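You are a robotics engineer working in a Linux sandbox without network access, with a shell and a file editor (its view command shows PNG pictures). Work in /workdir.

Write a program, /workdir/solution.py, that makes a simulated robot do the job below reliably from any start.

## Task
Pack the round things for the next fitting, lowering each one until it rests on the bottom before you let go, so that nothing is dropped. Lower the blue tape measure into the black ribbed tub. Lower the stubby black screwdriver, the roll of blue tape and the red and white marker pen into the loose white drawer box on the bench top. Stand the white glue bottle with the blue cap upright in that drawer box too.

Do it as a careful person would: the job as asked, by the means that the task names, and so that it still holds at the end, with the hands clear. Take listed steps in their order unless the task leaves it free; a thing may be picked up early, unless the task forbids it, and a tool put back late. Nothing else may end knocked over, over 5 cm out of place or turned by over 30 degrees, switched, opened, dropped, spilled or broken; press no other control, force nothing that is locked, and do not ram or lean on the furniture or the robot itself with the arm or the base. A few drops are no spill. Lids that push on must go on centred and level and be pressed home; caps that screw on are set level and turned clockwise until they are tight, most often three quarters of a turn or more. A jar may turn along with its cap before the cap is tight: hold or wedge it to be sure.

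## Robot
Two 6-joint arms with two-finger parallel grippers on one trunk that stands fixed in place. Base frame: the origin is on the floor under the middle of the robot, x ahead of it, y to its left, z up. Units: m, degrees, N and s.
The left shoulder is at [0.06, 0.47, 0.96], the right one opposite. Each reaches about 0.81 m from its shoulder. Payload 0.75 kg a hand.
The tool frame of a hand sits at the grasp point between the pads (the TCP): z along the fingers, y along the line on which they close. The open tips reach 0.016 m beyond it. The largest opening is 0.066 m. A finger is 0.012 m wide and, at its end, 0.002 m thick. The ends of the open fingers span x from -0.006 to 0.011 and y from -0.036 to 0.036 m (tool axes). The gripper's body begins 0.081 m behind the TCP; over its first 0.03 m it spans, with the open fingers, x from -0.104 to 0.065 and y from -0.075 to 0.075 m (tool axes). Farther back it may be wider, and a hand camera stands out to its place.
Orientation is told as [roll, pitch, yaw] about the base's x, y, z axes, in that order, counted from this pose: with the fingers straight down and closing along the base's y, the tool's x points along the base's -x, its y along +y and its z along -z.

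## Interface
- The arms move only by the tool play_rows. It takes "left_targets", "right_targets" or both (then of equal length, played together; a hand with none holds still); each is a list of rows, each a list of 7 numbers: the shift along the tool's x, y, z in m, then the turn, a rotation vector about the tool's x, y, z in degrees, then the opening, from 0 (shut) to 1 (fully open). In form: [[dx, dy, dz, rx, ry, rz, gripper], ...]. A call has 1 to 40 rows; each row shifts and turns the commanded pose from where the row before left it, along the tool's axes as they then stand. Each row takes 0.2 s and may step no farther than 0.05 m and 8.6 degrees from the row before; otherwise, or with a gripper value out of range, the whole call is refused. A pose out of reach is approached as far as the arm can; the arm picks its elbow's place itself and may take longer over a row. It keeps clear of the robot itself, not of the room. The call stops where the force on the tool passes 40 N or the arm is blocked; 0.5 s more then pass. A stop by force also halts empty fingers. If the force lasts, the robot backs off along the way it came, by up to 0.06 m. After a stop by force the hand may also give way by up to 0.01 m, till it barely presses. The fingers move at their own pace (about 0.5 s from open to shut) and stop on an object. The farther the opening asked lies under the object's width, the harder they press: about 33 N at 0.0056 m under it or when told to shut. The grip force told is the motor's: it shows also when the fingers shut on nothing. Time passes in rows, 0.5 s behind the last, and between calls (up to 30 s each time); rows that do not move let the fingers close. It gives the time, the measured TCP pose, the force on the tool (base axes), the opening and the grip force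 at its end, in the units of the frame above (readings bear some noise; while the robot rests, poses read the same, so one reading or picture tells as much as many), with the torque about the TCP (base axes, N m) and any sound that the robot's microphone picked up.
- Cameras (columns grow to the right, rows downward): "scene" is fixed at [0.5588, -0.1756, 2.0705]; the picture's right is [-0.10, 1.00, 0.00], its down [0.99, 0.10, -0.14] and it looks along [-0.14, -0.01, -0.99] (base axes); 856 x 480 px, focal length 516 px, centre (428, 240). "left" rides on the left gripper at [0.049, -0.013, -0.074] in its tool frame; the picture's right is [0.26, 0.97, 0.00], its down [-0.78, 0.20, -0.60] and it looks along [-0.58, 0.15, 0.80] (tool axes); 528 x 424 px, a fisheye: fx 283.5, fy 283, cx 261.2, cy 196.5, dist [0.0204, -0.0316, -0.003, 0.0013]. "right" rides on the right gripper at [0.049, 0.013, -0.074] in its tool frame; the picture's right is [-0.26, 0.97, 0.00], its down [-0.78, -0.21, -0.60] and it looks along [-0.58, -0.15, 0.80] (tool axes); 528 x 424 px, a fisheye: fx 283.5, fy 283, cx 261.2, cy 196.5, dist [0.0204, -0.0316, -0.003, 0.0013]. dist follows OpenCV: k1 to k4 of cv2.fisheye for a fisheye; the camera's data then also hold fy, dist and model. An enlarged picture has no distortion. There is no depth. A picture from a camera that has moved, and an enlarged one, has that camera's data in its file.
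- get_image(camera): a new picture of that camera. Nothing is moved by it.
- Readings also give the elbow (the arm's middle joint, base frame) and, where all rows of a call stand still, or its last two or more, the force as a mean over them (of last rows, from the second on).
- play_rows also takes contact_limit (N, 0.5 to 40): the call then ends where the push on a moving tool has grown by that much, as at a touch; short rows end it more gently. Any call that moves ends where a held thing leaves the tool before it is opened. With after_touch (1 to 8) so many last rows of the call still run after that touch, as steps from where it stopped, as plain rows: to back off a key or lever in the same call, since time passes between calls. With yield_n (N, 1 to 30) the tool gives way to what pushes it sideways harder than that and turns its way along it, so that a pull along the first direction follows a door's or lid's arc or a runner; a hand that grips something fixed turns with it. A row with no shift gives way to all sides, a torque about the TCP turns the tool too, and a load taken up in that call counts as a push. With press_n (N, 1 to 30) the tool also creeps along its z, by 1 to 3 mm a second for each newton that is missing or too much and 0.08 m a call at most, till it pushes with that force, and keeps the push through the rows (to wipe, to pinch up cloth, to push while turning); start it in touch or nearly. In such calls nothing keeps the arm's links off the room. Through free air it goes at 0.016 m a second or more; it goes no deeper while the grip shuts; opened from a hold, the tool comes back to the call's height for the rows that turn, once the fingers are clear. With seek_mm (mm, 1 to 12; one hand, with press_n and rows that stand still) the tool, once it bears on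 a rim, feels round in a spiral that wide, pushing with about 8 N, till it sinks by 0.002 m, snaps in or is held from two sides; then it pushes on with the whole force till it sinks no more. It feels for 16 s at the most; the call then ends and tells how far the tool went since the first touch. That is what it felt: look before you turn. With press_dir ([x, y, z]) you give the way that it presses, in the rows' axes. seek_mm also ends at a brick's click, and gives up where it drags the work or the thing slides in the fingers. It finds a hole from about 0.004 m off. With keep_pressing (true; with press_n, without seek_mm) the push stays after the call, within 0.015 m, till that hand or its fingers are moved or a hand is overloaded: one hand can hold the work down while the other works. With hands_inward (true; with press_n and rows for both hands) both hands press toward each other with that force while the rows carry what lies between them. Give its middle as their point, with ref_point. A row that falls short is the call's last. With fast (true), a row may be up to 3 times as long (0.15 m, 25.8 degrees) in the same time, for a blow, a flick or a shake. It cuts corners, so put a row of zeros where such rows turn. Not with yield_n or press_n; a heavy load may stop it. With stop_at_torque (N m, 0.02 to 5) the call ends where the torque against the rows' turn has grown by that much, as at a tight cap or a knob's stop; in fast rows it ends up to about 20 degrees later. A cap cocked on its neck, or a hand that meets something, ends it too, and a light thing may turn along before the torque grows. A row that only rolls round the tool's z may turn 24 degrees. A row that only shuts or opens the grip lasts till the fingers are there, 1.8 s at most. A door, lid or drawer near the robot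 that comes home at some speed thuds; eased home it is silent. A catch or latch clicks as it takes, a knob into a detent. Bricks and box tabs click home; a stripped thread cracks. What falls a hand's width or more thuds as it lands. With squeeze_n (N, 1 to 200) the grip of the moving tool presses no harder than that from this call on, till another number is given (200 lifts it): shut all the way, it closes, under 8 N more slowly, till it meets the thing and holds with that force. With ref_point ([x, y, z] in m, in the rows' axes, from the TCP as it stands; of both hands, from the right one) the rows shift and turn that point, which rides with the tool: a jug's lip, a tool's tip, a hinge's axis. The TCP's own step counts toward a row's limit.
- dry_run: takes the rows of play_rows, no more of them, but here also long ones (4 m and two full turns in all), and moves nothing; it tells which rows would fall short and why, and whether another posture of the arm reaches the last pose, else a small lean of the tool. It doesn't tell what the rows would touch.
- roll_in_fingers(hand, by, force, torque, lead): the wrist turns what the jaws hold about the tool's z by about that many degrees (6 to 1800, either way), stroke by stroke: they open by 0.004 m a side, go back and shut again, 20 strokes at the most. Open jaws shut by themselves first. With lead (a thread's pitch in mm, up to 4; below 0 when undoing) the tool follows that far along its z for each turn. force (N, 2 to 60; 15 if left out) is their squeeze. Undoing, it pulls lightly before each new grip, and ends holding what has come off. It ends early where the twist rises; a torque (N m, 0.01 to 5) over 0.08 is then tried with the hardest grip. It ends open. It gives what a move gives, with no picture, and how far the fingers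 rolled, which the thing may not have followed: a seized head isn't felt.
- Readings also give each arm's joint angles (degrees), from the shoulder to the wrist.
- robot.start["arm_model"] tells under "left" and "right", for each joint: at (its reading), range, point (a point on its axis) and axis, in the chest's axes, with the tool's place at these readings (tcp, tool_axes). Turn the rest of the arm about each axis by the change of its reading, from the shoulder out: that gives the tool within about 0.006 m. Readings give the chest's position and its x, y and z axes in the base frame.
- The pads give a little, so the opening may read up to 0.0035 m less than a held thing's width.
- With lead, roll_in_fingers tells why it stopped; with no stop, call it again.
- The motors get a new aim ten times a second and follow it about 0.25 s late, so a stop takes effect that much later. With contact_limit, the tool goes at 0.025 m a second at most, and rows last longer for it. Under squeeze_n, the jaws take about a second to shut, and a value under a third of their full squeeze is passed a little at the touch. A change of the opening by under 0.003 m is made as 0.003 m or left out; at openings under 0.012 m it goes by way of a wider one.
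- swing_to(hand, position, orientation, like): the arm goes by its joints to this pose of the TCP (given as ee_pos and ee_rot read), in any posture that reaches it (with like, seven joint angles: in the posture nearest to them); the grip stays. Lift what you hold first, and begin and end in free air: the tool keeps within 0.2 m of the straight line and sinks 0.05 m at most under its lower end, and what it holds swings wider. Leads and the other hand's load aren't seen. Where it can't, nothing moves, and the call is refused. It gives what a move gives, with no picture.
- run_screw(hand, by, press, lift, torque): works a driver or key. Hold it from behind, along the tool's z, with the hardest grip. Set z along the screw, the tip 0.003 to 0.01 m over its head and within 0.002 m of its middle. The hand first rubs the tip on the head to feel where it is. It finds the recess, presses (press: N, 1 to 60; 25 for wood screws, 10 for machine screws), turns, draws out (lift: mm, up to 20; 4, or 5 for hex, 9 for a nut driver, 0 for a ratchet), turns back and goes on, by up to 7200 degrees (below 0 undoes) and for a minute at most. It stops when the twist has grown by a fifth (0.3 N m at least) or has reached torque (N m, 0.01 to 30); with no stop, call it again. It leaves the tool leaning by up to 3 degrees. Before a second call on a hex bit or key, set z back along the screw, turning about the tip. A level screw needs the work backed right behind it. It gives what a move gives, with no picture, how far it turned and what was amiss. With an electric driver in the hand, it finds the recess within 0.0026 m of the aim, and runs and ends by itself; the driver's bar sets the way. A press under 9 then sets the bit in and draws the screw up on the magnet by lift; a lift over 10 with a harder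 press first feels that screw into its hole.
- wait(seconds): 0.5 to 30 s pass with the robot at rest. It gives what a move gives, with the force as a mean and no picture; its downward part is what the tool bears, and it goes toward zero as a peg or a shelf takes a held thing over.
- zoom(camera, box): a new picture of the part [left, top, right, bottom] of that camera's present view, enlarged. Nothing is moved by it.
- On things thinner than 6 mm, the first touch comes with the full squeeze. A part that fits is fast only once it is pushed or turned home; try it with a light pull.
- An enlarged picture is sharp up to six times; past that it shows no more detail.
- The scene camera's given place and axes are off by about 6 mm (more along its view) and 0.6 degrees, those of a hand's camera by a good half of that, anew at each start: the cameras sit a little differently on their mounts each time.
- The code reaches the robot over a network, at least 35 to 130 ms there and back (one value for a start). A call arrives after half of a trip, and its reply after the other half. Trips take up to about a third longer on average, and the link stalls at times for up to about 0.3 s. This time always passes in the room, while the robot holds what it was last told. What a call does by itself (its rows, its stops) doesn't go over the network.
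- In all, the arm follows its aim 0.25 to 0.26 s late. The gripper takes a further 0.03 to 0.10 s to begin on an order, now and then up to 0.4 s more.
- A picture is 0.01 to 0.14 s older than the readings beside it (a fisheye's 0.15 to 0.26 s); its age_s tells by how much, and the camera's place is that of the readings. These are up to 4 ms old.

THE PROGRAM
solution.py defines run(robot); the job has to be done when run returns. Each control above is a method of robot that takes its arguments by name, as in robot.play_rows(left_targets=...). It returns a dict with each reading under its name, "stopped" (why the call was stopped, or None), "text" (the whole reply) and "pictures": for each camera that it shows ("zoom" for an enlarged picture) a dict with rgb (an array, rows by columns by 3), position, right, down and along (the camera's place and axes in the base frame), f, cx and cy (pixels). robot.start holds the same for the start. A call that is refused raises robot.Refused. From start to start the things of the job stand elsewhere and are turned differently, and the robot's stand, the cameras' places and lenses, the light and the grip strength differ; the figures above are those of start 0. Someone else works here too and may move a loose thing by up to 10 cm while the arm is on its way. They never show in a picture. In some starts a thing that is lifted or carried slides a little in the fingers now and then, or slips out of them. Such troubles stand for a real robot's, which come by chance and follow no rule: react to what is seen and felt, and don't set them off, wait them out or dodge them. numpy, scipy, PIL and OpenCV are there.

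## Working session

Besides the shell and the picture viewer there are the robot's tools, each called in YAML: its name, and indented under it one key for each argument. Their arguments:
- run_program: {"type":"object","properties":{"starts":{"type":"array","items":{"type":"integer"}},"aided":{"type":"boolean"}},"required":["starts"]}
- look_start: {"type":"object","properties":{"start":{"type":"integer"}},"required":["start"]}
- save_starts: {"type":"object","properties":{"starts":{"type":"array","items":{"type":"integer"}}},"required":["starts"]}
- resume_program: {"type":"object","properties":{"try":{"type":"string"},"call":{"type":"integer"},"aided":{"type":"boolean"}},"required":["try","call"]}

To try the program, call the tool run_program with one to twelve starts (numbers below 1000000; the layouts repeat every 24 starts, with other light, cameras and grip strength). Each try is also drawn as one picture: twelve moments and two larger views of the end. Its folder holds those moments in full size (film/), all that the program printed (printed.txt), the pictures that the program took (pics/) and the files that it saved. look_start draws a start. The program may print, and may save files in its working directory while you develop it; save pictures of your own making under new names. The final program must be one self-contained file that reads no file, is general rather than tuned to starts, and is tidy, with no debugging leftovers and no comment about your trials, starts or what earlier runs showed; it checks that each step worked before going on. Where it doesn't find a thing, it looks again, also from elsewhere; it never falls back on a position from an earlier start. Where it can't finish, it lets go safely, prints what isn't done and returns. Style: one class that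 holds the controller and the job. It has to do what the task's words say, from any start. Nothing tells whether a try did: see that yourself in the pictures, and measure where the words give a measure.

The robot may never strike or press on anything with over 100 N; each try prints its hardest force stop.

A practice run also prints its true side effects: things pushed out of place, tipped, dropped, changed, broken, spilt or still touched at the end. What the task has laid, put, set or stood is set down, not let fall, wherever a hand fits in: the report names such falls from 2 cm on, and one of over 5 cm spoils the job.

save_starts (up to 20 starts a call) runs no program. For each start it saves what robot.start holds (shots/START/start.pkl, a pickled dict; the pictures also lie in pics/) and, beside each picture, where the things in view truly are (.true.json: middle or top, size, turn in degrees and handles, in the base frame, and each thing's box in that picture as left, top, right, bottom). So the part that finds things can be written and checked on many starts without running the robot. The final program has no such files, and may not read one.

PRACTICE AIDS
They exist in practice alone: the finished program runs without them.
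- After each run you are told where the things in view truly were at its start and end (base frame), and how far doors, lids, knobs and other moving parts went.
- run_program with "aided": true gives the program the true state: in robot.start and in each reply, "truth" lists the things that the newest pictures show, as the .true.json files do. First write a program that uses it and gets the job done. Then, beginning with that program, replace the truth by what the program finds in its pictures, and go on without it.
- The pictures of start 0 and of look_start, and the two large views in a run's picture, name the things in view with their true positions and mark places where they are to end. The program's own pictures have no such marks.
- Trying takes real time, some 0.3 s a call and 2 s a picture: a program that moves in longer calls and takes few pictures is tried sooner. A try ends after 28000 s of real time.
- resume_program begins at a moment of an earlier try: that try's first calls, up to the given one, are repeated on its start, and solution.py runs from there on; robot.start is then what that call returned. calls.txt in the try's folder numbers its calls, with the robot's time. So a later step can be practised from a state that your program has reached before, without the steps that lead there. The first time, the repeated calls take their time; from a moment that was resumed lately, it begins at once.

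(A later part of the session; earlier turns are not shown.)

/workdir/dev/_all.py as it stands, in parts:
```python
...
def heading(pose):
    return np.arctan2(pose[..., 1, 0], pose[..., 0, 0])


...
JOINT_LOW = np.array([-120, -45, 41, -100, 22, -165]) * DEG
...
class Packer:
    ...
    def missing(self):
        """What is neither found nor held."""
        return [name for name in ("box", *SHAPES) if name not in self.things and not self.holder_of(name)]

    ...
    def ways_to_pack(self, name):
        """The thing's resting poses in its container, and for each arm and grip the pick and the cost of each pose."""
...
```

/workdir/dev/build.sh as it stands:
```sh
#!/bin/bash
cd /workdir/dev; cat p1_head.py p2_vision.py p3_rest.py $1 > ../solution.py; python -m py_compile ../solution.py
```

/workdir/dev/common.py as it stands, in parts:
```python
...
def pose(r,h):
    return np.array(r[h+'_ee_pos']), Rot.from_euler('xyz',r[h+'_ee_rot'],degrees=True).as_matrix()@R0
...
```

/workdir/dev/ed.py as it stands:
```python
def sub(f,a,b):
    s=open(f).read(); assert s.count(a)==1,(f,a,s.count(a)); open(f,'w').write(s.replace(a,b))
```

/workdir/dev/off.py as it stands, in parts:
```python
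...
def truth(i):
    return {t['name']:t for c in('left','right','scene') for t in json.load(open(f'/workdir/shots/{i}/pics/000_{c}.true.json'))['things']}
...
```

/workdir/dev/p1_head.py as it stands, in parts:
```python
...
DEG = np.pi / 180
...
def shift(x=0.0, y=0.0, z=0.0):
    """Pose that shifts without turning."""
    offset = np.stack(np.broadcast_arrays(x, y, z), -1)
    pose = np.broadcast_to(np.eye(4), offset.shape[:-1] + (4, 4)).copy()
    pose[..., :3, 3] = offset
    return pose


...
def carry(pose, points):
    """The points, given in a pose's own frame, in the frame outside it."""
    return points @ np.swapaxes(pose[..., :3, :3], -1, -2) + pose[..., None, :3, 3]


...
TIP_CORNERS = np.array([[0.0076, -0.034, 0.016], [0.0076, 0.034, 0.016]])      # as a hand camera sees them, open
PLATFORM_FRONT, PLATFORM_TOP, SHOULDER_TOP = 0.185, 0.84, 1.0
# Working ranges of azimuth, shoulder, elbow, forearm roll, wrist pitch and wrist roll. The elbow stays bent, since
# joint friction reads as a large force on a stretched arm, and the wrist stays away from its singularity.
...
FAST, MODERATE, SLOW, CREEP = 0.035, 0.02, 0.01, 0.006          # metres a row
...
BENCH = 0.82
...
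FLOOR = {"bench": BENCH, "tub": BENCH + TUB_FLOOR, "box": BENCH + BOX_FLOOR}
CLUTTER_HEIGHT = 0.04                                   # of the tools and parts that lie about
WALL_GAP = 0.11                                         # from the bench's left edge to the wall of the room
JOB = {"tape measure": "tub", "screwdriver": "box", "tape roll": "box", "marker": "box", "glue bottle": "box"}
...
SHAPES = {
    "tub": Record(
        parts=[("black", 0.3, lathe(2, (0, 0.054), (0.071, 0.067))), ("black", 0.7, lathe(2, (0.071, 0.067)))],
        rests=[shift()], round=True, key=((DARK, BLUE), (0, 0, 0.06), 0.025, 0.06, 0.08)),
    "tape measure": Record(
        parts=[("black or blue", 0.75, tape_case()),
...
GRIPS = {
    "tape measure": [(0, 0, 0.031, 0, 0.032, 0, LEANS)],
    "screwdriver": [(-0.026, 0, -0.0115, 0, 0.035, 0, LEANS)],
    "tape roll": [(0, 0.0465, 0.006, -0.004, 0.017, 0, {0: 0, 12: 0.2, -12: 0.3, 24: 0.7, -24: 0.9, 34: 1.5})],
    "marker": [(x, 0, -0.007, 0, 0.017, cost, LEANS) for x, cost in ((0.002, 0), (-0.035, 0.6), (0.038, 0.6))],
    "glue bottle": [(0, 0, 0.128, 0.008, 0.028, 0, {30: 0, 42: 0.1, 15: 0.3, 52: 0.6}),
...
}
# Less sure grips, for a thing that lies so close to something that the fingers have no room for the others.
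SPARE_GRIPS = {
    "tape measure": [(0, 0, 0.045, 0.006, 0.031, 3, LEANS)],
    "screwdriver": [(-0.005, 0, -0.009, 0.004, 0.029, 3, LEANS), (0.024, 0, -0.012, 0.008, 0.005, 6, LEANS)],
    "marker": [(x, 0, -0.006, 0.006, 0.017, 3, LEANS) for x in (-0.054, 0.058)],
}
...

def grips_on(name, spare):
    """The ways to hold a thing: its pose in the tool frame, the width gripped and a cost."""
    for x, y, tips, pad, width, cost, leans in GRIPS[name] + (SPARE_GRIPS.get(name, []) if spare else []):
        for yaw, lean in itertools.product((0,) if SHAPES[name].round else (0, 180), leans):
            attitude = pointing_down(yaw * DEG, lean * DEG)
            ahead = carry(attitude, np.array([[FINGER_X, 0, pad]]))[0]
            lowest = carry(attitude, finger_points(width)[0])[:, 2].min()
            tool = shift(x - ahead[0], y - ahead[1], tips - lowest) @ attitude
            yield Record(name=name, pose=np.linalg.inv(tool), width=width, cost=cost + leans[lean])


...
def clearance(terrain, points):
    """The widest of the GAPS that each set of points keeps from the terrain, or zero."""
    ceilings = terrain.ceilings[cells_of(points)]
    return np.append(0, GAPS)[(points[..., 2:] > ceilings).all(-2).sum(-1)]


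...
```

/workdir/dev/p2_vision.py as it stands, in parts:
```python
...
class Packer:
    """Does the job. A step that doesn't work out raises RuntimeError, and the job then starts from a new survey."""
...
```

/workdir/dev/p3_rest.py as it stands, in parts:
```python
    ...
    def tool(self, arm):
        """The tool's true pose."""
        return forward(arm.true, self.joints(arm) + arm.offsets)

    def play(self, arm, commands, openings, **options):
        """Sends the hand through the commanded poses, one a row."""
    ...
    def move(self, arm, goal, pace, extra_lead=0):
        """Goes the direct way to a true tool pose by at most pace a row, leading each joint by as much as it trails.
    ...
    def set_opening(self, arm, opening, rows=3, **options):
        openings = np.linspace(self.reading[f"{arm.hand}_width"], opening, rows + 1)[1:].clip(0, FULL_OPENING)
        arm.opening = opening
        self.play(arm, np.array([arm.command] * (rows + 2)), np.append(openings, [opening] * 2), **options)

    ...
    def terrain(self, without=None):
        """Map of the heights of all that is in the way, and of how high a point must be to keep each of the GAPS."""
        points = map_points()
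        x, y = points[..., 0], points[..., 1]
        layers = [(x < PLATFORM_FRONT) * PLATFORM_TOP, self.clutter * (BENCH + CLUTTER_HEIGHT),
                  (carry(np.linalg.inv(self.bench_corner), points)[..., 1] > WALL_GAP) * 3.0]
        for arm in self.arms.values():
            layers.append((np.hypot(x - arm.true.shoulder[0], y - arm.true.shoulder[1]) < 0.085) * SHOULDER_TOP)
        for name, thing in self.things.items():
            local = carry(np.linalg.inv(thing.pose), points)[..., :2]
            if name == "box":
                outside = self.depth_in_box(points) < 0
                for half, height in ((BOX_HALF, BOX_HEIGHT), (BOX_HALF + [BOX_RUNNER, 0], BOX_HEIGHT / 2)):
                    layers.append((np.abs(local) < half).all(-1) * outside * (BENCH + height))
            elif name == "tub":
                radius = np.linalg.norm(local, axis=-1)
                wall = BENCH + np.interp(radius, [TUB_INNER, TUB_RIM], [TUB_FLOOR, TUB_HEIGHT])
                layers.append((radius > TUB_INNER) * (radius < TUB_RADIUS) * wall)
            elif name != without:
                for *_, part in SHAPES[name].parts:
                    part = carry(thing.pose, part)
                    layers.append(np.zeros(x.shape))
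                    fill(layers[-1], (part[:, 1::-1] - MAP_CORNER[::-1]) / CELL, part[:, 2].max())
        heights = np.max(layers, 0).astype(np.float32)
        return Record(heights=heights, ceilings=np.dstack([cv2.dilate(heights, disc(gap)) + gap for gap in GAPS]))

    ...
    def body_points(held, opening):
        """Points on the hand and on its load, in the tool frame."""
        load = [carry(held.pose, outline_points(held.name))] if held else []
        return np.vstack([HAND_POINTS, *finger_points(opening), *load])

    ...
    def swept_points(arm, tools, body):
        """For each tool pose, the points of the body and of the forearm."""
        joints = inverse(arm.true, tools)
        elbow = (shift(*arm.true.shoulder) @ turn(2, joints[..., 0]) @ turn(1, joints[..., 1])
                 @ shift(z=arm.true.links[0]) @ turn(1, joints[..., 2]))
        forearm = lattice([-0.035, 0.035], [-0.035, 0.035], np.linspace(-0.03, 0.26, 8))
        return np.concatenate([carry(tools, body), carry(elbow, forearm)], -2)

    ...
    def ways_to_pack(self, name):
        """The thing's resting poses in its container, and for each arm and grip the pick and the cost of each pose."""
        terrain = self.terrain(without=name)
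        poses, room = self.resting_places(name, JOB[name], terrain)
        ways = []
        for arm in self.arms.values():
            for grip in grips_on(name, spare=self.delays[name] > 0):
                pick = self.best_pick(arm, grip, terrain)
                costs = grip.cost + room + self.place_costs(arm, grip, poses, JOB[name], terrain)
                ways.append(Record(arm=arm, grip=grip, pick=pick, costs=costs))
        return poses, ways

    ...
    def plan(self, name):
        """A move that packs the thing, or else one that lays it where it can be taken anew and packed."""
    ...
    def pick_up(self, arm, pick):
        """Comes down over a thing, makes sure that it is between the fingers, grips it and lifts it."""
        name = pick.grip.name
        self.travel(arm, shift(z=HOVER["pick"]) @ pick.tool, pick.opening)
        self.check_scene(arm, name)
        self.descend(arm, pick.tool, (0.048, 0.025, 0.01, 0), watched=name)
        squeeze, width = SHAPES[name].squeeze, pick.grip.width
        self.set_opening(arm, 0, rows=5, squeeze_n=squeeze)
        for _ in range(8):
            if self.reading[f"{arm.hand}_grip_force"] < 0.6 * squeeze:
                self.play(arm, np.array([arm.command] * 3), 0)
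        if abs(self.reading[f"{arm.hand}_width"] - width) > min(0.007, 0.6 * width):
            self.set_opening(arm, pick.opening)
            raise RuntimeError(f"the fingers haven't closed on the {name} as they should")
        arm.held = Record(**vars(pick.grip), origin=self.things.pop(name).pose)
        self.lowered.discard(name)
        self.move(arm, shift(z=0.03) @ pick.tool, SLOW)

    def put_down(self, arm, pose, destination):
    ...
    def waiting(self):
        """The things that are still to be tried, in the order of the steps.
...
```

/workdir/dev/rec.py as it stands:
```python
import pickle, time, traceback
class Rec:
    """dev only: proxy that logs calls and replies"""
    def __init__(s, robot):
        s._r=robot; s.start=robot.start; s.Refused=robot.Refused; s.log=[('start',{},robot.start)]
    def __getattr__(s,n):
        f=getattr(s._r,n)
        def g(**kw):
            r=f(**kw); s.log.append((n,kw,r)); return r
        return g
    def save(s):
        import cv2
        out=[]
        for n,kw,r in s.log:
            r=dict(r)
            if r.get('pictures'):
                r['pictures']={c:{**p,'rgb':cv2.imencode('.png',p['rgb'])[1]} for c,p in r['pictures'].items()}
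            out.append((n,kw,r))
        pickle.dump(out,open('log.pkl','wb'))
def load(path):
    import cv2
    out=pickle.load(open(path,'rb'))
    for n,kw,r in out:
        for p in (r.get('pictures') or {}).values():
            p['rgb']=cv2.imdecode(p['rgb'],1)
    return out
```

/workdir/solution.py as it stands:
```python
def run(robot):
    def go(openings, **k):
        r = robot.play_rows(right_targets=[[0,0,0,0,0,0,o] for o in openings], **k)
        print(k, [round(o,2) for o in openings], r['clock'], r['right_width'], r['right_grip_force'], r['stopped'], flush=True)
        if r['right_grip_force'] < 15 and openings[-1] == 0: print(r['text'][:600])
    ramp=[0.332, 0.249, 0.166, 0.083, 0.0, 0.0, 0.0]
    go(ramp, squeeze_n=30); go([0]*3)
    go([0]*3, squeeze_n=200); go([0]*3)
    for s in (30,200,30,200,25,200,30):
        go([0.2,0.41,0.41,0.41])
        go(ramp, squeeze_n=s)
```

```bash
cd /workdir/dev; for p in 1 2 3; do cp p${p}_*.py p$p.bak9; done; cat ed.py; grep -n "PLATFORM\|SPARE_GRIPS\|grips_on\|range(8)" p1_head.py p2_vision.py p3_rest.py
cat > e16.py <<'E'
from ed import sub
sub('p1_head.py','PLATFORM_FRONT, PLATFORM_TOP, SHOULDER_TOP = 0.185, 0.84, 1.0\n',
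 'PLATFORM_FRONT, PLATFORM_TOP, SHOULDER_TOP = 0.118, 0.83, 1.0   # the front is counted from the shoulders\n')
sub('p1_head.py','''# Less sure grips, for a thing that lies so close to something that the fingers have no room for the others.
''','''# Less sure grips, for a thing that lies so close to something that the fingers have no room for the others.
# The more one costs, the longer the thing must have waited for a better way.
''')
sub('p1_head.py','''def grips_on(name, spare):
    """The ways to hold a thing: its pose in the tool frame, the width gripped and a cost."""
    for x, y, tips, pad, width, cost, leans in GRIPS[name] + (SPARE_GRIPS.get(name, []) if spare else []):
''','''def grips_on(name, delays):
    """The ways to hold a thing that has been delayed so often: its pose in the tool frame, the width and a cost."""
    spare = [grip for grip in SPARE_GRIPS.get(name, []) if grip[5] <= 1.5 * delays]
    for x, y, tips, pad, width, cost, leans in GRIPS[name] + spare:
''')
sub('p3_rest.py','grips_on(name, spare=self.delays[name] > 0)','grips_on(name, self.delays[name])')
sub('p3_rest.py','''        layers = [(x < PLATFORM_FRONT) * PLATFORM_TOP, self.clutter * (BENCH + CLUTTER_HEIGHT),
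                  (carry(np.linalg.inv(self.bench_corner), points)[..., 1] > WALL_GAP) * 3.0]
        for arm in self.arms.values():
            layers.append((np.hypot(x - arm.true.shoulder[0], y - arm.true.shoulder[1]) < 0.085) * SHOULDER_TOP)
''','''        shoulders = np.array([self.arms[hand].true.shoulder for hand in ("right", "left")])
        layers = [(x < np.interp(y, shoulders[:, 1], shoulders[:, 0]) + PLATFORM_FRONT) * PLATFORM_TOP,
                  (carry(np.linalg.inv(self.bench_corner), points)[..., 1] > WALL_GAP) * 3.0,
                  self.clutter * (BENCH + CLUTTER_HEIGHT)]
        layers += [(np.hypot(x - shoulder[0], y - shoulder[1]) < 0.085) * SHOULDER_TOP for shoulder in shoulders]
''')
sub('p3_rest.py','''        squeeze, width = SHAPES[name].squeeze, pick.grip.width
        self.set_opening(arm, 0, rows=5, squeeze_n=squeeze)
        for _ in range(8):
            if self.reading[f"{arm.hand}_grip_force"] < 0.6 * squeeze:
                self.play(arm, np.array([arm.command] * 3), 0)
        if abs(self.reading[f"{arm.hand}_width"] - width) > min(0.007, 0.6 * width):
            self.set_opening(arm, pick.opening)
            raise RuntimeError(f"the fingers haven't closed on the {name} as they should")
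        arm.held = Record(**vars(pick.grip), origin=self.things.pop(name).pose)
        self.lowered.discard(name)
        self.move(arm, shift(z=0.03) @ pick.tool, SLOW)
''','''        self.take_hold(arm, pick)
        arm.held = Record(**vars(pick.grip), origin=self.things.pop(name).pose)
        self.lowered.discard(name)
        self.move(arm, shift(z=0.03) @ pick.tool, SLOW)

    def take_hold(self, arm, pick):
        """Shuts the fingers, which must stop at the thing's width and press firmly. A weak grip is taken anew."""
        name, width = pick.grip.name, pick.grip.width
        for _ in range(4):
            self.set_opening(arm, 0, rows=5, squeeze_n=SHAPES[name].squeeze)
            fits = abs(self.reading[f"{arm.hand}_width"] - width) < min(0.007, 0.6 * width)
            if fits and self.reading[f"{arm.hand}_grip_force"] > 0.5 * SHAPES[name].squeeze:
                return
            self.set_opening(arm, pick.opening)
            if not fits:
                break
        raise RuntimeError(f"the fingers haven't closed on the {name} as they should")
''')
E
python e16.py; ./build.sh tail_dev.py
python - <<'E'
import pickle,numpy as np
res=pickle.load(open('/workdir/dev/cache/gf2.pkl','rb'))
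for s in (20,25,30):
    g=np.array([q[0][2] for d,i,sq,o,q in res if sq==s and q[0][1]>0.008]); print(s,len(g),np.sort(g)[:6],g.max())
E
cat > seq.py <<'E'
"""offline: whole planning sequence from the calibrated state of recorded runs"""
from tp import *
from multiprocessing import Pool
cv2.setNumThreads(1)
START=pickle.load(open('/workdir/shots/0/start.pkl','rb'))
def from_run(d):
    m=next(m for m in pickle.load(open(d+'/marks.pkl','rb')) if m[1]=='check')
    P=Packer(Record(start=START)); P.arms,P.things=m[2]; P.bench_corner=m[4]
    P.clutter=np.unpackbits(m[3])[:P.clutter.size].reshape(P.clutter.shape).astype(bool)
    return P
def whole(P):
    s=''
    for _ in range(55):
        if not P.waiting(): break
        name=P.waiting()[0]; P.tries[name]+=1
        try: p=P.plan(name)
        except RuntimeError as e: P.delays[name]+=1; s+=f' {name[:6:5]}X'; continue
        g=p.pick.grip; ter=P.terrain(without=name)
        gp=clearance(ter,P.swept_points(p.arm,p.pick.tool,P.body_points(None,p.pick.opening)))
        s+=f" | {name[:6:5]}{'>' if p.destination=='bench' else ''} {p.arm.hand[0]} c{p.cost:.0f} w{g.width*1e3:.0f}"+(f" g{gp*1e3:.0f} p{(p.pick.opening-g.width)*1e3:.0f} r{np.arcsin(p.pick.tool[2,1])/DEG:.0f}" if gp<0.012 else '')+(' SPARE' if g.cost>=3 else '')
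        P.things[name]=Record(name=name,pose=p.pose,way=0,support=FLOOR[p.destination])
        if p.destination=='bench': P.relays[name]+=1
        else: P.lowered.add(name)
    return ('ok ' if all(map(P.is_packed,JOB)) else 'FAIL ')+s
def one(d):
    n=int(d.split('start')[1])
    try: P=from_run(d)
    except Exception as e: return f'{n} nomarks {e}'
    return f'L{n%24} {n} '+whole(P)
if __name__=='__main__':
    want=set(map(int,sys.argv[1:]))
    ds=sorted({int(d.split('start')[1]):d for d in sorted(map(os.path.dirname,glob.glob('/workdir/runs/0[2-9]*/marks.pkl'))) if int(d.split('/')[-1][:3])>=26}.values(),key=lambda d:int(d.split('start')[1])%24)
    ds=[d for d in ds if not want or int(d.split('start')[1])%24 in want]
    for r in Pool(2).imap(one,ds): print(r,flush=True)
E
timeout 560 python seq.py 6 10
```

```text
def sub(f,a,b):
    s=open(f).read(); assert s.count(a)==1,(f,a,s.count(a)); open(f,'w').write(s.replace(a,b))
p1_head.py:100:PLATFORM_FRONT, PLATFORM_TOP, SHOULDER_TOP = 0.185, 0.84, 1.0
p1_head.py:269:SPARE_GRIPS = {
p1_head.py:285:def grips_on(name, spare):
p1_head.py:287:    for x, y, tips, pad, width, cost, leans in GRIPS[name] + (SPARE_GRIPS.get(name, []) if spare else []):
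p3_rest.py:260:        layers = [(x < PLATFORM_FRONT) * PLATFORM_TOP, self.clutter * (BENCH + CLUTTER_HEIGHT),
p3_rest.py:378:            for grip in grips_on(name, spare=self.delays[name] > 0):
p3_rest.py:476:        for _ in range(8):
20 100 [16.  16.2 17.1 17.2 17.2 17.2] 21.0
25 104 [19.8 20.  20.5 20.6 20.7 20.8] 26.8
30 328 [25.9 26.7 27.2 27.4 27.9 28. ] 33.6
L6 3006 ok  | tm r c1 w32 sdX sdX | tr l c5 w17 | mr l c5 w17 | sd> r c6 w35 | sd l c1 w35 | gb l c0 w28
L6 318 ok  | tm r c1 w32 sdX sdX | tr l c5 w17 | mr l c5 w17 | sd> r c6 w35 | sd l c1 w35 | gb l c0 w28
L6 50022 ok  | tm r c1 w32 sdX sdX | tr l c5 w17 | mr l c5 w17 | sd> r c5 w35 | sd l c1 w35 | gb l c0 w28
L6 60006 ok  | tm r c1 w32 sdX sdX | tr l c5 w17 | mr l c5 w17 | sd> r c6 w35 | sd l c0 w35 | gb l c0 w28
L10 3010 ok  | tm r c2 w32 | sd r c4 w35 g8 p14 r-0 | tr l c0 w17 | mr l c0 w17 | gb l c0 w28
L10 41002 ok  | tm r c2 w32 | sd r c4 w35 g8 p14 r-0 | tr l c0 w17 | mr l c0 w17 | gb l c0 w28
L10 154 ok  | tm r c2 w32 | sd r c4 w35 g8 p14 r-0 | tr l c0 w17 | mr l c0 w17 | gb l c0 w28
L10 50002 ok  | tm r c2 w32 | sd r c4 w35 g10 p14 r-0 | tr l c0 w17 | mr l c0 w17 | gb l c0 w28
L10 60010 ok  | tm r c2 w32 | sd r c3 w35 g10 p22 r-0 | tr l c0 w17 | mr l c0 w17 | gb l c0 w28
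```

```bash
cd /workdir/dev; cat > q20.py <<'E'
from seq import *
import off
for d in ('034_start3006','037_start318','039_start50022','045_start60006'):
    P=from_run('/workdir/runs/'+d); p=P.plan('tape measure'); P.things['tape measure']=Record(name='tape measure',pose=p.pose,way=0,support=FLOOR['tub']); P.lowered.add('tape measure')
    out=d
    for e in (38,35,32,28,24):
        JOINT_LOW[2]=e*DEG
        poses,ways=P.ways_to_pack('screwdriver')
        c=min(w.costs.min()+w.pick.cost for w in ways)
        out+=f' e{e}: {c:.1f}'
    JOINT_LOW[2]=41*DEG
    for dl in (1,):
        for k in (2,4,8,20):
            P.delays['screwdriver']=k; keep=dict(SPARE_GRIPS); SPARE_GRIPS.clear()
            try: p=P.plan('screwdriver'); out+=f' | d{k} {p.cost:.1f} {np.round(p.pose[:2,3],2)}'
            except RuntimeError: out+=f' | d{k} X'
            SPARE_GRIPS.update(keep)
    print(out,flush=True)
E
timeout 570 python q20.py
```

```text
034_start3006 e38: inf e35: inf e32: inf e28: inf e24: inf | d2 X | d4 X | d8 X | d20 X
037_start318 e38: inf e35: inf e32: inf e28: inf e24: inf | d2 X | d4 X | d8 X | d20 X
039_start50022 e38: inf e35: inf e32: inf e28: inf e24: inf | d2 X | d4 X | d8 X | d20 X
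045_start60006 e38: inf e35: inf e32: inf e28: inf e24: inf | d2 X | d4 X | d8 X | d20 X
```

```bash
cd /workdir/dev; tail -3 ../solution.py | cut -c1-100; (python seq.py > cache/seq.out 2>&1 &) ; sleep 570; wc -l cache/seq.out
```

```text
    for i,(n,k,r) in enumerate(R.log):
        if r.get('stopped'): lines.append(f'[{i}] !! STOP '+r['stopped'][:200])
    R.save(); pickle.dump(marks,open('marks.pkl','wb')); open('notes.txt','w').write('\n'.join(lines
32 cache/seq.out
```

```bash
cd /workdir/dev; while pgrep -f seq.py >/dev/null; do sleep 5; done; wc -l cache/seq.out; grep -c ' ok ' cache/seq.out; grep -E 'FAIL|X|SPARE|nomarks| g[0-9]' cache/seq.out | cut -c1-190
```

```text
Still running in the background as job /tmp/bash_jobs.1000/e68040691c46 (pid 17237).
```

```bash
cd /workdir/dev; kill -- -$(cat /tmp/bash_jobs.1000/e68040691c46/pid) 2>/dev/null; ps aux | grep "python seq" | grep -v grep | wc -l; wc -l cache/seq.out; grep -c ' ok ' cache/seq.out; grep -E 'FAIL|X|SPARE|nomarks| g[0-9]' cache/seq.out | cut -c1-190
```

```text
0
75 cache/seq.out
74
L4 3004 ok  | tm r c1 w32 | sd r c5 w35 g6 p14 r10 | tr l c0 w17 | mr l c0 w17 | gb l c0 w28
L4 50020 ok  | tm r c1 w32 | sd r c5 w35 g6 p14 r10 | tr l c0 w17 | mr l c0 w17 | gb l c0 w28
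L5 3005 ok  | tm r c4 w32 g6 p22 r0 | sd r c7 w35 | tr l c4 w17 | mr l c1 w17 | gb l c1 w28
L6 3006 ok  | tm r c1 w32 sdX sdX | tr l c5 w17 | mr l c5 w17 | sd> r c6 w35 | sd l c1 w35 | gb l c0 w28
L6 318 ok  | tm r c1 w32 sdX sdX | tr l c5 w17 | mr l c5 w17 | sd> r c6 w35 | sd l c1 w35 | gb l c0 w28
L6 50022 ok  | tm r c1 w32 sdX sdX | tr l c5 w17 | mr l c5 w17 | sd> r c5 w35 | sd l c1 w35 | gb l c0 w28
L6 60006 ok  | tm r c1 w32 sdX sdX | tr l c5 w17 | mr l c5 w17 | sd> r c6 w35 | sd l c0 w35 | gb l c0 w28
L9 41001 ok  | tm r c1 w32 | sd> r c10 w35 | sd l c8 w35 | tr l c9 w17 | mr l c7 w17 g10 p22 r-0 | gb l c0 w28
L10 3010 ok  | tm r c2 w32 | sd r c4 w35 g8 p14 r-0 | tr l c0 w17 | mr l c0 w17 | gb l c0 w28
L10 41002 ok  | tm r c2 w32 | sd r c4 w35 g8 p14 r-0 | tr l c0 w17 | mr l c0 w17 | gb l c0 w28
L10 154 ok  | tm r c2 w32 | sd r c4 w35 g8 p14 r-0 | tr l c0 w17 | mr l c0 w17 | gb l c0 w28
L10 50002 ok  | tm r c2 w32 | sd r c4 w35 g10 p14 r-0 | tr l c0 w17 | mr l c0 w17 | gb l c0 w28
L10 60010 ok  | tm r c2 w32 | sd r c3 w35 g10 p22 r-0 | tr l c0 w17 | mr l c0 w17 | gb l c0 w28
L14 3014 ok  | tm r c2 w32 g10 p22 r0 | sd> r c1 w35 | sd l c1 w35 | tr l c1 w17 | mr l c0 w17 | gb l c0 w28
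L14 41006 ok  | tm r c3 w32 g10 p14 r0 | sd> r c1 w35 | sd l c1 w35 | tr l c0 w17 | mr l c0 w17 | gb l c0 w28
L14 50006 ok  | tm r c2 w32 g10 p22 r0 | sd> r c1 w35 | sd l c1 w35 | tr l c0 w17 | mr l c0 w17 | gb l c0 w28
L15 111 FAIL  | tm r c3 w32 sdX sdX | tr l c1 w17 | mr l c0 w17 sdX sdX sdX sdX | gb l c0 w28 sdX sdX
L17 3017 ok  | tm r c2 w32 g10 p22 r0 | sd r c6 w35 | tr l c4 w17 | mr l c1 w17 | gb l c0 w28
L17 50009 ok  | tm r c2 w32 g10 p22 r0 | sd r c5 w35 | tr l c4 w17 | mr l c1 w17 | gb l c0 w28
L20 3020 ok  | tm r c1 w32 | sd r c6 w35 g8 p22 r10 | tr l c1 w17 | mr l c1 w17 | gb l c0 w28
L22 50014 ok  | tm r c1 w32 | sd r c5 w35 | tr l c2 w17 | mr l c2 w17 g10 p22 r-0 | gb l c0 w28
L22 22 ok  | tm r c1 w32 | sd> r c3 w35 | sd l c2 w35 | tr l c2 w17 | mr l c2 w17 g10 p22 r-0 | gb l c0 w28
```

```bash
cd /workdir; ls -d runs/*start111; for d in runs/*start111; do echo $d; grep -E "survey|plan|picked|!!" $d/notes.txt | cut -c1-170 | head -14; done; cd dev; python - <<'E'
from seq import *
d=sorted(glob.glob('/workdir/runs/*start111'))[-1]
P=from_run(d); T=truth(111)
for n,t in P.things.items(): print(n,np.round(t.pose[:3,3],3),round(heading(t.pose)/DEG),T[NM[n]]['centre'] if NM[n] in T else None)
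print(P.missing())
E
```

```text
runs/037_start111
runs/037_start111
[9 9s] survey {'box': 0.0, 'tape r': 0.89, 'marker': 0.74, 'tape m': 0.73, 'glue b': 0.72, 'tub': 0.54}
[31 68s] plan tape measure right tub cost 2.5 lean 14 [ 0.536 -0.28   0.869] [ 0.305 -0.179  0.824]
[42 86s] picked 0.0317 32.1
[69 123s] survey {'box': 0.0, 'tape r': 0.97, 'marker': 0.93, 'tub': 0.81, 'glue b': 0.8, 'screwd': 0.68, 'tape m': 0.0}
[69 123s] plan screwdriver right box cost 2.4 lean 28 [ 0.294 -0.319  0.843] [ 0.541 -0.095  0.844]
[79 153s] picked 0.034 31.9
[105 192s] survey {'box': 0.0, 'screwd': 1.0, 'tape r': 0.97, 'marker': 0.93, 'tub': 0.82, 'glue b': 0.8, 'tape m': 0.0}
[105 192s] plan tape roll left box cost 1.4 lean 24 [0.302 0.241 0.844] [0.543 0.049 0.828]
[115 222s] picked 0.0175 21.9
[141 259s] survey {'box': 0.0, 'screwd': 1.01, 'marker': 0.93, 'tape r': 0.9, 'tub': 0.82, 'glue b': 0.78, 'tape m': 0.0}
[141 259s] plan marker left box cost 0.2 lean 14 [ 0.296 -0.001  0.84 ] [0.553 0.157 0.837]
[151 286s] picked 0.0155 33.0
[177 321s] survey {'box': 0.0, 'screwd': 1.01, 'tape r': 0.9, 'marker': 0.88, 'tub': 0.82, 'glue b': 0.76, 'tape m': 0.0}
[177 321s] plan glue bottle left box cost 0.0 lean 30 [0.409 0.379 0.966] [0.591 0.217 0.828]
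box [0.601 0.037 0.82 ] 90 [0.6, 0.05, 0.87]
tape roll [0.315 0.196 0.82 ] 0 [0.313, 0.209, 0.832]
marker [0.294 0.002 0.829] -42 [0.294, 0.012, 0.829]
tape measure [ 0.538 -0.281  0.82 ] 139 [0.537, -0.266, 0.853]
glue bottle [0.412 0.379 0.82 ] 0 [0.41, 0.391, 0.902]
tub [ 0.305 -0.179  0.82 ] 0 [0.308, -0.164, 0.855]
['screwdriver']
```

run_program:
  starts: [60006,70014,70038,70018,70042,70066,70012,70028]

```text
start 60006: the program ran to its end; ended at 492 s after 272 calls; force stops 0; side effects: none; picture: runs/047_start60006/film.png
truly, at the start (base frame, m): tape measure middle [0.348, -0.174, 0.853], turned 159.0 degrees; ribbed tub middle [0.322, -0.018, 0.855], turned -161.0 degrees; stubby screwdriver middle [0.454, -0.279, 0.836], turned -176.0 degrees; drawer box middle [0.615, 0.157, 0.87], turned 86.0 degrees; masking tape middle [0.324, 0.343, 0.832], turned 156.0 degrees; marker pen middle [0.296, 0.142, 0.829], turned 45.0 degrees; glue bottle middle [0.457, 0.512, 0.902], turned -49.0 degrees; glue bottle cap middle [0.457, 0.512, 0.976], turned -49.0 degrees; side panel middle [0.595, -0.45, 0.835], turned -90.0 degrees
truly, at the end (base frame, m): tape measure middle [0.318, -0.016, 0.857], turned -16.0 degrees; ribbed tub middle [0.322, -0.018, 0.855], turned -161.0 degrees; stubby screwdriver middle [0.66, 0.25, 0.844], turned -31.0 degrees; drawer box middle [0.615, 0.157, 0.87], turned 86.0 degrees; masking tape middle [0.561, 0.158, 0.84], turned 88.0 degrees; marker pen middle [0.57, 0.305, 0.837], turned 59.0 degrees; glue bottle middle [0.51, 0.032, 0.91], turned -149.0 degrees
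truly, parts that move: first runner screw slides from 0 (shut) to 12 (open) mm: 0 at the start, 0 to 0 on the way, 0 at the end; left release lever of the drawer box slides from 0 (shut) to 4 (open) mm: -0 at the start, -0 to -0 on the way, -0 at the end; second runner screw slides from 0 (shut) to 12 (open) mm: 0 at the start, 0 to 0 on the way, 0 at the end; third runner screw slides from 0 (shut) to 12 (open) mm: 0 at the start, 0 to 0 on the way, 0 at the end; first nail slides from 0 (shut) to 14 (open) mm: 0 at the start, 0 to 0 on the way, 0 at the end; drill chuck turns from 0 (shut) to 360 (open) degrees: 0 at the start, 0 to 0 on the way, 0 at the end; right release lever of the drawer box slides from 0 (shut) to 4 (open) mm: -0 at the start, -0 to -0 on the way, -0 at the end
Trouble: the screwdriver can't be reached
Trouble: the screwdriver can't be reached

start 70014: the program ran to its end; ended at 481 s after 271 calls; force stops 0; side effects: none; picture: runs/047_start70014/film.png
truly, at the start (base frame, m): tape measure middle [0.348, -0.174, 0.853], turned 159.0 degrees; ribbed tub middle [0.322, -0.018, 0.855], turned -161.0 degrees; stubby screwdriver middle [0.454, -0.279, 0.836], turned -176.0 degrees; drawer box middle [0.615, 0.157, 0.87], turned 86.0 degrees; masking tape middle [0.324, 0.343, 0.832], turned 156.0 degrees; marker pen middle [0.296, 0.142, 0.829], turned 45.0 degrees; glue bottle middle [0.457, 0.512, 0.902], turned -49.0 degrees; glue bottle cap middle [0.457, 0.512, 0.976], turned -49.0 degrees
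truly, at the end (base frame, m): tape measure middle [0.316, -0.018, 0.857], turned -16.0 degrees; ribbed tub middle [0.322, -0.018, 0.855], turned -161.0 degrees; stubby screwdriver middle [0.634, 0.228, 0.844], turned -46.0 degrees; drawer box middle [0.615, 0.157, 0.87], turned 86.0 degrees; masking tape middle [0.547, 0.149, 0.84], turned 73.0 degrees; marker pen middle [0.558, 0.295, 0.837], turned 30.0 degrees; glue bottle middle [0.522, 0.345, 0.91], turned -55.0 degrees
truly, parts that move: first runner screw slides from 0 (shut) to 12 (open) mm: 0 at the start, 0 to 0 on the way, 0 at the end; left release lever of the drawer box slides from 0 (shut) to 4 (open) mm: -0 at the start, -0 to -0 on the way, -0 at the end; second runner screw slides from 0 (shut) to 12 (open) mm: 0 at the start, 0 to 0 on the way, 0 at the end; third runner screw slides from 0 (shut) to 12 (open) mm: 0 at the start, 0 to 0 on the way, 0 at the end; first nail slides from 0 (shut) to 14 (open) mm: 0 at the start, 0 to 0 on the way, 0 at the end; drill chuck turns from 0 (shut) to 360 (open) degrees: 0 at the start, 0 to 0 on the way, 0 at the end; right release lever of the drawer box slides from 0 (shut) to 4 (open) mm: -0 at the start, -0 to -0 on the way, -0 at the end
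Trouble: the screwdriver can't be reached
Trouble: the screwdriver can't be reached

start 70038: the program ran to its end; ended at 500 s after 280 calls; force stops 0; side effects: none; picture: runs/047_start70038/film.png
truly, at the start (base frame, m): tape measure middle [0.348, -0.174, 0.853], turned 159.0 degrees; ribbed tub middle [0.322, -0.018, 0.855], turned -161.0 degrees; stubby screwdriver middle [0.454, -0.279, 0.836], turned -176.0 degrees; drawer box middle [0.615, 0.157, 0.87], turned 86.0 degrees; masking tape middle [0.324, 0.343, 0.832], turned 156.0 degrees; marker pen middle [0.296, 0.142, 0.829], turned 45.0 degrees; glue bottle middle [0.457, 0.512, 0.902], turned -49.0 degrees; glue bottle cap middle [0.457, 0.512, 0.976], turned -49.0 degrees
truly, at the end (base frame, m): tape measure middle [0.322, -0.018, 0.857], turned 134.0 degrees; ribbed tub middle [0.322, -0.018, 0.855], turned -161.0 degrees; stubby screwdriver middle [0.658, 0.251, 0.844], turned -30.0 degrees; drawer box middle [0.615, 0.157, 0.87], turned 86.0 degrees; masking tape middle [0.558, 0.159, 0.84], turned 114.0 degrees; marker pen middle [0.589, 0.313, 0.837], turned -136.0 degrees; glue bottle middle [0.534, 0.344, 0.91], turned -10.0 degrees
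truly, parts that move: first runner screw slides from 0 (shut) to 12 (open) mm: 0 at the start, 0 to 0 on the way, 0 at the end; left release lever of the drawer box slides from 0 (shut) to 4 (open) mm: -0 at the start, -0 to -0 on the way, -0 at the end; second runner screw slides from 0 (shut) to 12 (open) mm: 0 at the start, 0 to 0 on the way, 0 at the end; third runner screw slides from 0 (shut) to 12 (open) mm: 0 at the start, 0 to 0 on the way, 0 at the end; first nail slides from 0 (shut) to 14 (open) mm: 0 at the start, 0 to 0 on the way, 0 at the end; drill chuck turns from 0 (shut) to 360 (open) degrees: 0 at the start, 0 to 0 on the way, 0 at the end; right release lever of the drawer box slides from 0 (shut) to 4 (open) mm: -0 at the start, -0 to -0 on the way, -0 at the end
Trouble: the screwdriver can't be reached
Trouble: the screwdriver can't be reached
Trouble: the tape roll is no longer where it was

start 70018: the program ran to its end; ended at 445 s after 235 calls; force stops 0; side effects: none; picture: runs/047_start70018/film.png
truly, at the start (base frame, m): tape measure middle [0.415, -0.214, 0.853], turned -125.0 degrees; ribbed tub middle [0.259, -0.051, 0.855], turned 80.0 degrees; stubby screwdriver middle [0.219, -0.241, 0.836], turned 87.0 degrees; drawer box middle [0.55, 0.1, 0.87], turned -90.0 degrees; masking tape middle [0.251, 0.252, 0.832], turned -85.0 degrees; marker pen middle [0.243, 0.106, 0.829], turned -73.0 degrees; glue bottle middle [0.276, 0.439, 0.902], turned -72.0 degrees; glue bottle cap middle [0.276, 0.439, 0.976], turned -72.0 degrees
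truly, at the end (base frame, m): tape measure middle [0.26, -0.055, 0.857], turned 166.0 degrees; ribbed tub middle [0.259, -0.051, 0.855], turned 80.0 degrees; stubby screwdriver middle [0.491, -0.054, 0.844], turned 92.0 degrees; drawer box middle [0.55, 0.1, 0.87], turned -90.0 degrees; masking tape middle [0.479, 0.125, 0.84], turned -149.0 degrees; marker pen middle [0.503, 0.246, 0.837], turned -44.0 degrees; glue bottle middle [0.598, 0.26, 0.91], turned -152.0 degrees
truly, parts that move: first runner screw slides from 0 (shut) to 12 (open) mm: 0 at the start, 0 to 0 on the way, 0 at the end; second runner screw slides from 0 (shut) to 12 (open) mm: 0 at the start, 0 to 0 on the way, 0 at the end; third runner screw slides from 0 (shut) to 12 (open) mm: 0 at the start, 0 to 0 on the way, 0 at the end; right release lever of the drawer box slides from 0 (shut) to 4 (open) mm: -0 at the start, -0 to -0 on the way, -0 at the end; first nail slides from 0 (shut) to 14 (open) mm: 0 at the start, 0 to 0 on the way, 0 at the end; drill chuck turns from 0 (shut) to 360 (open) degrees: 0 at the start, 0 to 0 on the way, 0 at the end; drill battery release button turns from 0 (shut) to 12 (open) degrees: -0 at the start, -0 to -0 on the way, -0 at the end; drill trigger slides from 0 (shut) to 8 (open) mm: -0 at the start, -0 to -0 on the way, -0 at the end
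Trouble: the tape roll is no longer where it was

start 70042: the program ran to its end; ended at 435 s after 234 calls; force stops 0; side effects: none; picture: runs/047_start70042/film.png
truly, at the start (base frame, m): tape measure middle [0.415, -0.214, 0.853], turned -125.0 degrees; ribbed tub middle [0.259, -0.051, 0.855], turned 80.0 degrees; stubby screwdriver middle [0.219, -0.241, 0.836], turned 87.0 degrees; drawer box middle [0.55, 0.1, 0.87], turned -90.0 degrees; masking tape middle [0.251, 0.252, 0.832], turned -85.0 degrees; marker pen middle [0.243, 0.106, 0.829], turned -73.0 degrees; glue bottle middle [0.276, 0.439, 0.902], turned -72.0 degrees; glue bottle cap middle [0.276, 0.439, 0.976], turned -72.0 degrees
truly, at the end (base frame, m): tape measure middle [0.256, -0.051, 0.857], turned 165.0 degrees; ribbed tub middle [0.259, -0.051, 0.855], turned 80.0 degrees; stubby screwdriver middle [0.488, -0.057, 0.844], turned 93.0 degrees; drawer box middle [0.55, 0.1, 0.87], turned -90.0 degrees; masking tape middle [0.48, 0.122, 0.84], turned -106.0 degrees; marker pen middle [0.504, 0.24, 0.837], turned -45.0 degrees; glue bottle middle [0.597, 0.253, 0.91], turned -151.0 degrees
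truly, parts that move: first runner screw slides from 0 (shut) to 12 (open) mm: 0 at the start, 0 to 0 on the way, 0 at the end; second runner screw slides from 0 (shut) to 12 (open) mm: 0 at the start, 0 to 0 on the way, 0 at the end; third runner screw slides from 0 (shut) to 12 (open) mm: 0 at the start, 0 to 0 on the way, 0 at the end; right release lever of the drawer box slides from 0 (shut) to 4 (open) mm: -0 at the start, -0 to -0 on the way, -0 at the end; first nail slides from 0 (shut) to 14 (open) mm: 0 at the start, 0 to 0 on the way, 0 at the end; drill chuck turns from 0 (shut) to 360 (open) degrees: 0 at the start, 0 to 0 on the way, 0 at the end; drill battery release button turns from 0 (shut) to 12 (open) degrees: -0 at the start, -0 to -0 on the way, -0 at the end; drill trigger slides from 0 (shut) to 8 (open) mm: -0 at the start, -0 to -0 on the way, -0 at the end
Trouble: the screwdriver is no longer where it was

start 70066: the program ran to its end; ended at 395 s after 225 calls; force stops 0; side effects: none; picture: runs/047_start70066/film.png
truly, at the start (base frame, m): tape measure middle [0.415, -0.214, 0.853], turned -125.0 degrees; ribbed tub middle [0.259, -0.051, 0.855], turned 80.0 degrees; stubby screwdriver middle [0.219, -0.241, 0.836], turned 87.0 degrees; drawer box middle [0.55, 0.1, 0.87], turned -90.0 degrees; masking tape middle [0.251, 0.252, 0.832], turned -85.0 degrees; marker pen middle [0.243, 0.106, 0.829], turned -73.0 degrees; glue bottle middle [0.276, 0.439, 0.902], turned -72.0 degrees; glue bottle cap middle [0.276, 0.439, 0.976], turned -72.0 degrees
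truly, at the end (base frame, m): tape measure middle [0.257, -0.053, 0.857], turned 166.0 degrees; ribbed tub middle [0.259, -0.051, 0.855], turned 80.0 degrees; stubby screwdriver middle [0.491, -0.056, 0.844], turned 88.0 degrees; drawer box middle [0.55, 0.1, 0.87], turned -90.0 degrees; masking tape middle [0.479, 0.118, 0.84], turned -96.0 degrees; marker pen middle [0.504, 0.237, 0.837], turned -45.0 degrees; glue bottle middle [0.599, 0.25, 0.91], turned -152.0 degrees
truly, parts that move: first runner screw slides from 0 (shut) to 12 (open) mm: 0 at the start, 0 to 0 on the way, 0 at the end; second runner screw slides from 0 (shut) to 12 (open) mm: 0 at the start, 0 to 0 on the way, 0 at the end; third runner screw slides from 0 (shut) to 12 (open) mm: 0 at the start, 0 to 0 on the way, 0 at the end; right release lever of the drawer box slides from 0 (shut) to 4 (open) mm: -0 at the start, -0 to -0 on the way, -0 at the end; first nail slides from 0 (shut) to 14 (open) mm: 0 at the start, 0 to 0 on the way, 0 at the end; drill chuck turns from 0 (shut) to 360 (open) degrees: 0 at the start, 0 to 0 on the way, 0 at the end; drill battery release button turns from 0 (shut) to 12 (open) degrees: -0 at the start, -0 to -0 on the way, -0 at the end; drill trigger slides from 0 (shut) to 8 (open) mm: -0 at the start, -0 to -0 on the way, -0 at the end

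start 70012: the program ran to its end; ended at 437 s after 237 calls; force stops 0; side effects: none; picture: runs/047_start70012/film.png
truly, at the start (base frame, m): tape measure middle [0.341, -0.286, 0.853], turned 79.0 degrees; ribbed tub middle [0.276, -0.056, 0.855], turned -94.0 degrees; stubby screwdriver middle [0.289, -0.172, 0.836], turned -4.0 degrees; drawer box middle [0.55, 0.1, 0.87], turned -90.0 degrees; masking tape middle [0.285, 0.32, 0.832], turned 13.0 degrees; marker pen middle [0.292, 0.127, 0.829], turned 23.0 degrees; glue bottle middle [0.262, 0.475, 0.902], turned -159.0 degrees; glue bottle cap middle [0.262, 0.475, 0.976], turned -159.0 degrees
truly, at the end (base frame, m): tape measure middle [0.276, -0.056, 0.857], turned 0.0 degrees; ribbed tub middle [0.276, -0.056, 0.855], turned -94.0 degrees; stubby screwdriver middle [0.49, -0.028, 0.844], turned -172.0 degrees; drawer box middle [0.55, 0.1, 0.87], turned -90.0 degrees; masking tape middle [0.481, 0.121, 0.84], turned -45.0 degrees; marker pen middle [0.53, 0.24, 0.837], turned 30.0 degrees; glue bottle middle [0.467, 0.277, 0.91], turned 171.0 degrees; glue bottle cap middle [0.467, 0.277, 0.984], turned 171.0 degrees
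truly, parts that move: first runner screw slides from 0 (shut) to 12 (open) mm: 0 at the start, 0 to 0 on the way, 0 at the end; second runner screw slides from 0 (shut) to 12 (open) mm: 0 at the start, 0 to 0 on the way, 0 at the end; right release lever of the drawer box slides from 0 (shut) to 4 (open) mm: -0 at the start, -0 to -0 on the way, -0 at the end; first nail slides from 0 (shut) to 14 (open) mm: 0 at the start, 0 to 0 on the way, 0 at the end; drill chuck turns from 0 (shut) to 360 (open) degrees: 0 at the start, 0 to 0 on the way, 0 at the end; drill battery release button turns from 0 (shut) to 12 (open) degrees: -0 at the start, -0 to -0 on the way, -0 at the end; drill trigger slides from 0 (shut) to 8 (open) mm: -0 at the start, -0 to -0 on the way, -0 at the end; direction switch slides from 0 (shut) to 8 (open) mm: 0 at the start, 0 to 0 on the way, 0 at the end
Trouble: the tape roll is no longer where it was

start 70028: the program ran to its end; ended at 436 s after 263 calls; force stops 0; side effects: none; picture: runs/047_start70028/film.png
truly, at the start (base frame, m): tape measure middle [0.347, -0.388, 0.853], turned 127.0 degrees; ribbed tub middle [0.293, -0.123, 0.855], turned -179.0 degrees; stubby screwdriver middle [0.386, -0.283, 0.836], turned -140.0 degrees; drawer box middle [0.597, 0.083, 0.87], turned 90.0 degrees; masking tape middle [0.287, 0.302, 0.832], turned -108.0 degrees; marker pen middle [0.287, 0.006, 0.829], turned 160.0 degrees; glue bottle middle [0.427, 0.451, 0.902], turned 85.0 degrees; glue bottle cap middle [0.427, 0.451, 0.976], turned 85.0 degrees
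truly, at the end (base frame, m): tape measure middle [0.291, -0.122, 0.857], turned 150.0 degrees; ribbed tub middle [0.293, -0.123, 0.855], turned -179.0 degrees; stubby screwdriver middle [0.549, -0.038, 0.844], turned -148.0 degrees; drawer box middle [0.597, 0.083, 0.87], turned 90.0 degrees; masking tape middle [0.597, 0.242, 0.84], turned -30.0 degrees; marker pen middle [0.561, 0.143, 0.837], turned 180.0 degrees; glue bottle middle [0.502, 0.069, 0.91], turned 29.0 degrees
truly, parts that move: right release lever of the drawer box slides from 0 (shut) to 4 (open) mm: -0 at the start, -0 to -0 on the way, -0 at the end; first runner screw slides from 0 (shut) to 12 (open) mm: 0 at the start, 0 to 0 on the way, 0 at the end; second runner screw slides from 0 (shut) to 12 (open) mm: 0 at the start, 0 to 0 on the way, 0 at the end; third runner screw slides from 0 (shut) to 12 (open) mm: 0 at the start, 0 to 0 on the way, 0 at the end; left release lever of the drawer box slides from 0 (shut) to 4 (open) mm: -0 at the start, -0 to -0 on the way, -0 at the end; first nail slides from 0 (shut) to 14 (open) mm: 0 at the start, 0 to 0 on the way, 0 at the end; second nail slides from 0 (shut) to 14 (open) mm: 0 at the start, 0 to 0 on the way, 0 at the end; drill chuck turns from 0 (shut) to 360 (open) degrees: 0 at the start, 0 to 0 on the way, 0 at the end
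```

```bash
cd /workdir; for d in runs/047_*; do echo "== $d"; grep -E "plan |picked|!!" $d/notes.txt | sed -e 's/^\[[0-9]* [0-9]*s\] //' | grep -E "screwdriver|picked|!!" | cut -c1-120 | tr '\n' ';' | cut -c1-700; echo; grep -E "descended|rests" $d/notes.txt | python -c "
import sys,re,numpy as np
D=[];R=[]
for l in sys.stdin:
    a=re.findall(r'\[([^\]]*)\]',l); v=np.array(a[1].split(),float); f=np.array(a[2].split(','),float)
    (D if 'descended' in l else R).append([*v,np.linalg.norm(f)])
D=np.array(D);R=np.array(R); print('  descents max miss',np.abs(D[:,:3]).max(0),'F',D[:,3].max().round(),' rest z',R[:,2],'F',R[:,3].max().round())"; done
```

```text
== runs/047_start60006
picked 0.0314 29.4;!! plan the screwdriver can't be reached;!! plan the screwdriver can't be reached;picked 0.0155 24.0;picked 0.0155 29.4;plan screwdriver right bench cost 5.3 lean 41 [ 0.488 -0.278  0.845] [0.292 0.138 0.836];picked 0.0355 28.3;plan screwdriver left box cost 0.5 lean 28 [0.298 0.162 0.843] [0.658 0.25  0.844];picked 0.0337 29.1;picked 0.0278 17.2;

  descents max miss [1.5 0.6 1.2] F 8.0  rest z [-1.9 -0.6 -1.4  3.5 -1.3 -0.6] F 18.0
== runs/047_start70012
picked 0.0316 32.4;plan screwdriver right box cost 5.4 lean 30 [ 0.269 -0.159  0.844] [ 0.495 -0.019  0.844];picked 0.0356 32.9;!! descend the tape roll is no longer where it was;!! pick_up the tape roll is no longer where it was;picked 0.0154 20.2;picked 0.0156 32.6;picked 0.0276 18.6;

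  descents max miss [1.5 1.8 5.2] F 7.0  rest z [-1.1  1.9 -1.9 -2.1 -0.3] F 8.0
== runs/047_start70014
picked 0.0317 32.2;!! plan the screwdriver can't be reached;!! plan the screwdriver can't be reached;picked 0.0157 19.1;picked 0.0154 33.0;plan screwdriver right bench cost 6.0 lean 41 [ 0.487 -0.288  0.845] [0.304 0.126 0.836];picked 0.0355 32.4;plan screwdriver left box cost 0.5 lean 28 [0.312 0.151 0.843] [0.635 0.217 0.844];picked 0.0339 32.3;picked 0.0275 20.0;

  descents max miss [1.6 1.7 2.8] F 9.0  rest z [-0.8  0.5 -1.3  3.  -0.7 -1.8] F 20.0
== runs/047_start70018
picked 0.0317 32.2;plan screwdriver right box cost 3.5 lean 14 [ 0.204 -0.269  0.841] [ 0.477 -0.058  0.844];picked 0.0335 31.8;!! descend the tape roll is no longer where it was;!! pick_up the tape roll is no longer where it was;picked 0.0176 22.2;picked 0.0155 33.2;picked 0.0274 19.2;

  descents max miss [2.  0.9 4.4] F 19.0  rest z [ 1.6 -4.1  0.9 -0.2  0.6] F 5.0
== runs/047_start70028
picked 0.0317 32.6;plan screwdriver right bench cost 3.0 lean 14 [ 0.423 -0.272  0.843] [ 0.4   -0.27   0.836];picked 0.0346 32.2;plan screwdriver right box cost 2.9 lean 40 [ 0.393 -0.244  0.843] [ 0.563 -0.043  0.844];picked 0.0338 32.5;picked 0.0155 20.5;picked 0.0155 32.8;picked 0.0274 19.1;

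  descents max miss [1.  1.3 2.1] F 27.0  rest z [-0.1  0.1 -2.1  0.7  0.8 -2.6] F 16.0
== runs/047_start70038
picked 0.0316 31.7;!! plan the screwdriver can't be reached;!! plan the screwdriver can't be reached;!! descend the tape roll is no longer where it was;!! pick_up the tape roll is no longer where it was;picked 0.0165 23.2;picked 0.0155 33.1;plan screwdriver right bench cost 5.4 lean 41 [ 0.497 -0.27   0.845] [0.304 0.15  0.836];picked 0.0355 32.2;plan screwdriver left box cost 0.5 lean 28 [0.309 0.173 0.843] [0.667 0.256 0.844];picked 0.0337 31.8;picked 0.0275 19.6;

  descents max miss [0.9 0.8 0.7] F 11.0  rest z [-0.4 -0.5 -0.3  2.8 -1.1 -1.8] F 18.0
== runs/047_start70042
picked 0.0315 33.0;plan screwdriver right box cost 3.4 lean 14 [ 0.235 -0.259  0.841] [ 0.503 -0.05   0.844];!! check_scene the screwdriver is no longer where it was;!! pick_up the screwdriver is no longer where it was;plan screwdriver right box cost 1.6 lean 14 [ 0.261 -0.317  0.841] [ 0.503 -0.05   0.844];picked 0.034 32.2;picked 0.0155 24.4;picked 0.0155 32.9;picked 0.0275 18.7;

  descents max miss [1.6 1.2 1.3] F 17.0  rest z [ 1.2  2.1 -2.6 -2.6 -2. ] F 11.0
== runs/047_start70066
picked 0.0316 32.2;plan screwdriver right box cost 3.5 lean 14 [ 0.221 -0.26   0.841] [ 0.495 -0.048  0.844];picked 0.034 32.8;picked 0.0173 26.0;picked 0.0156 33.2;picked 0.0275 19.6;

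  descents max miss [1.4 1.  1.8] F 26.0  rest z [ 0.1 -0.1 -1.7 -1.6  0.8] F 15.0
```

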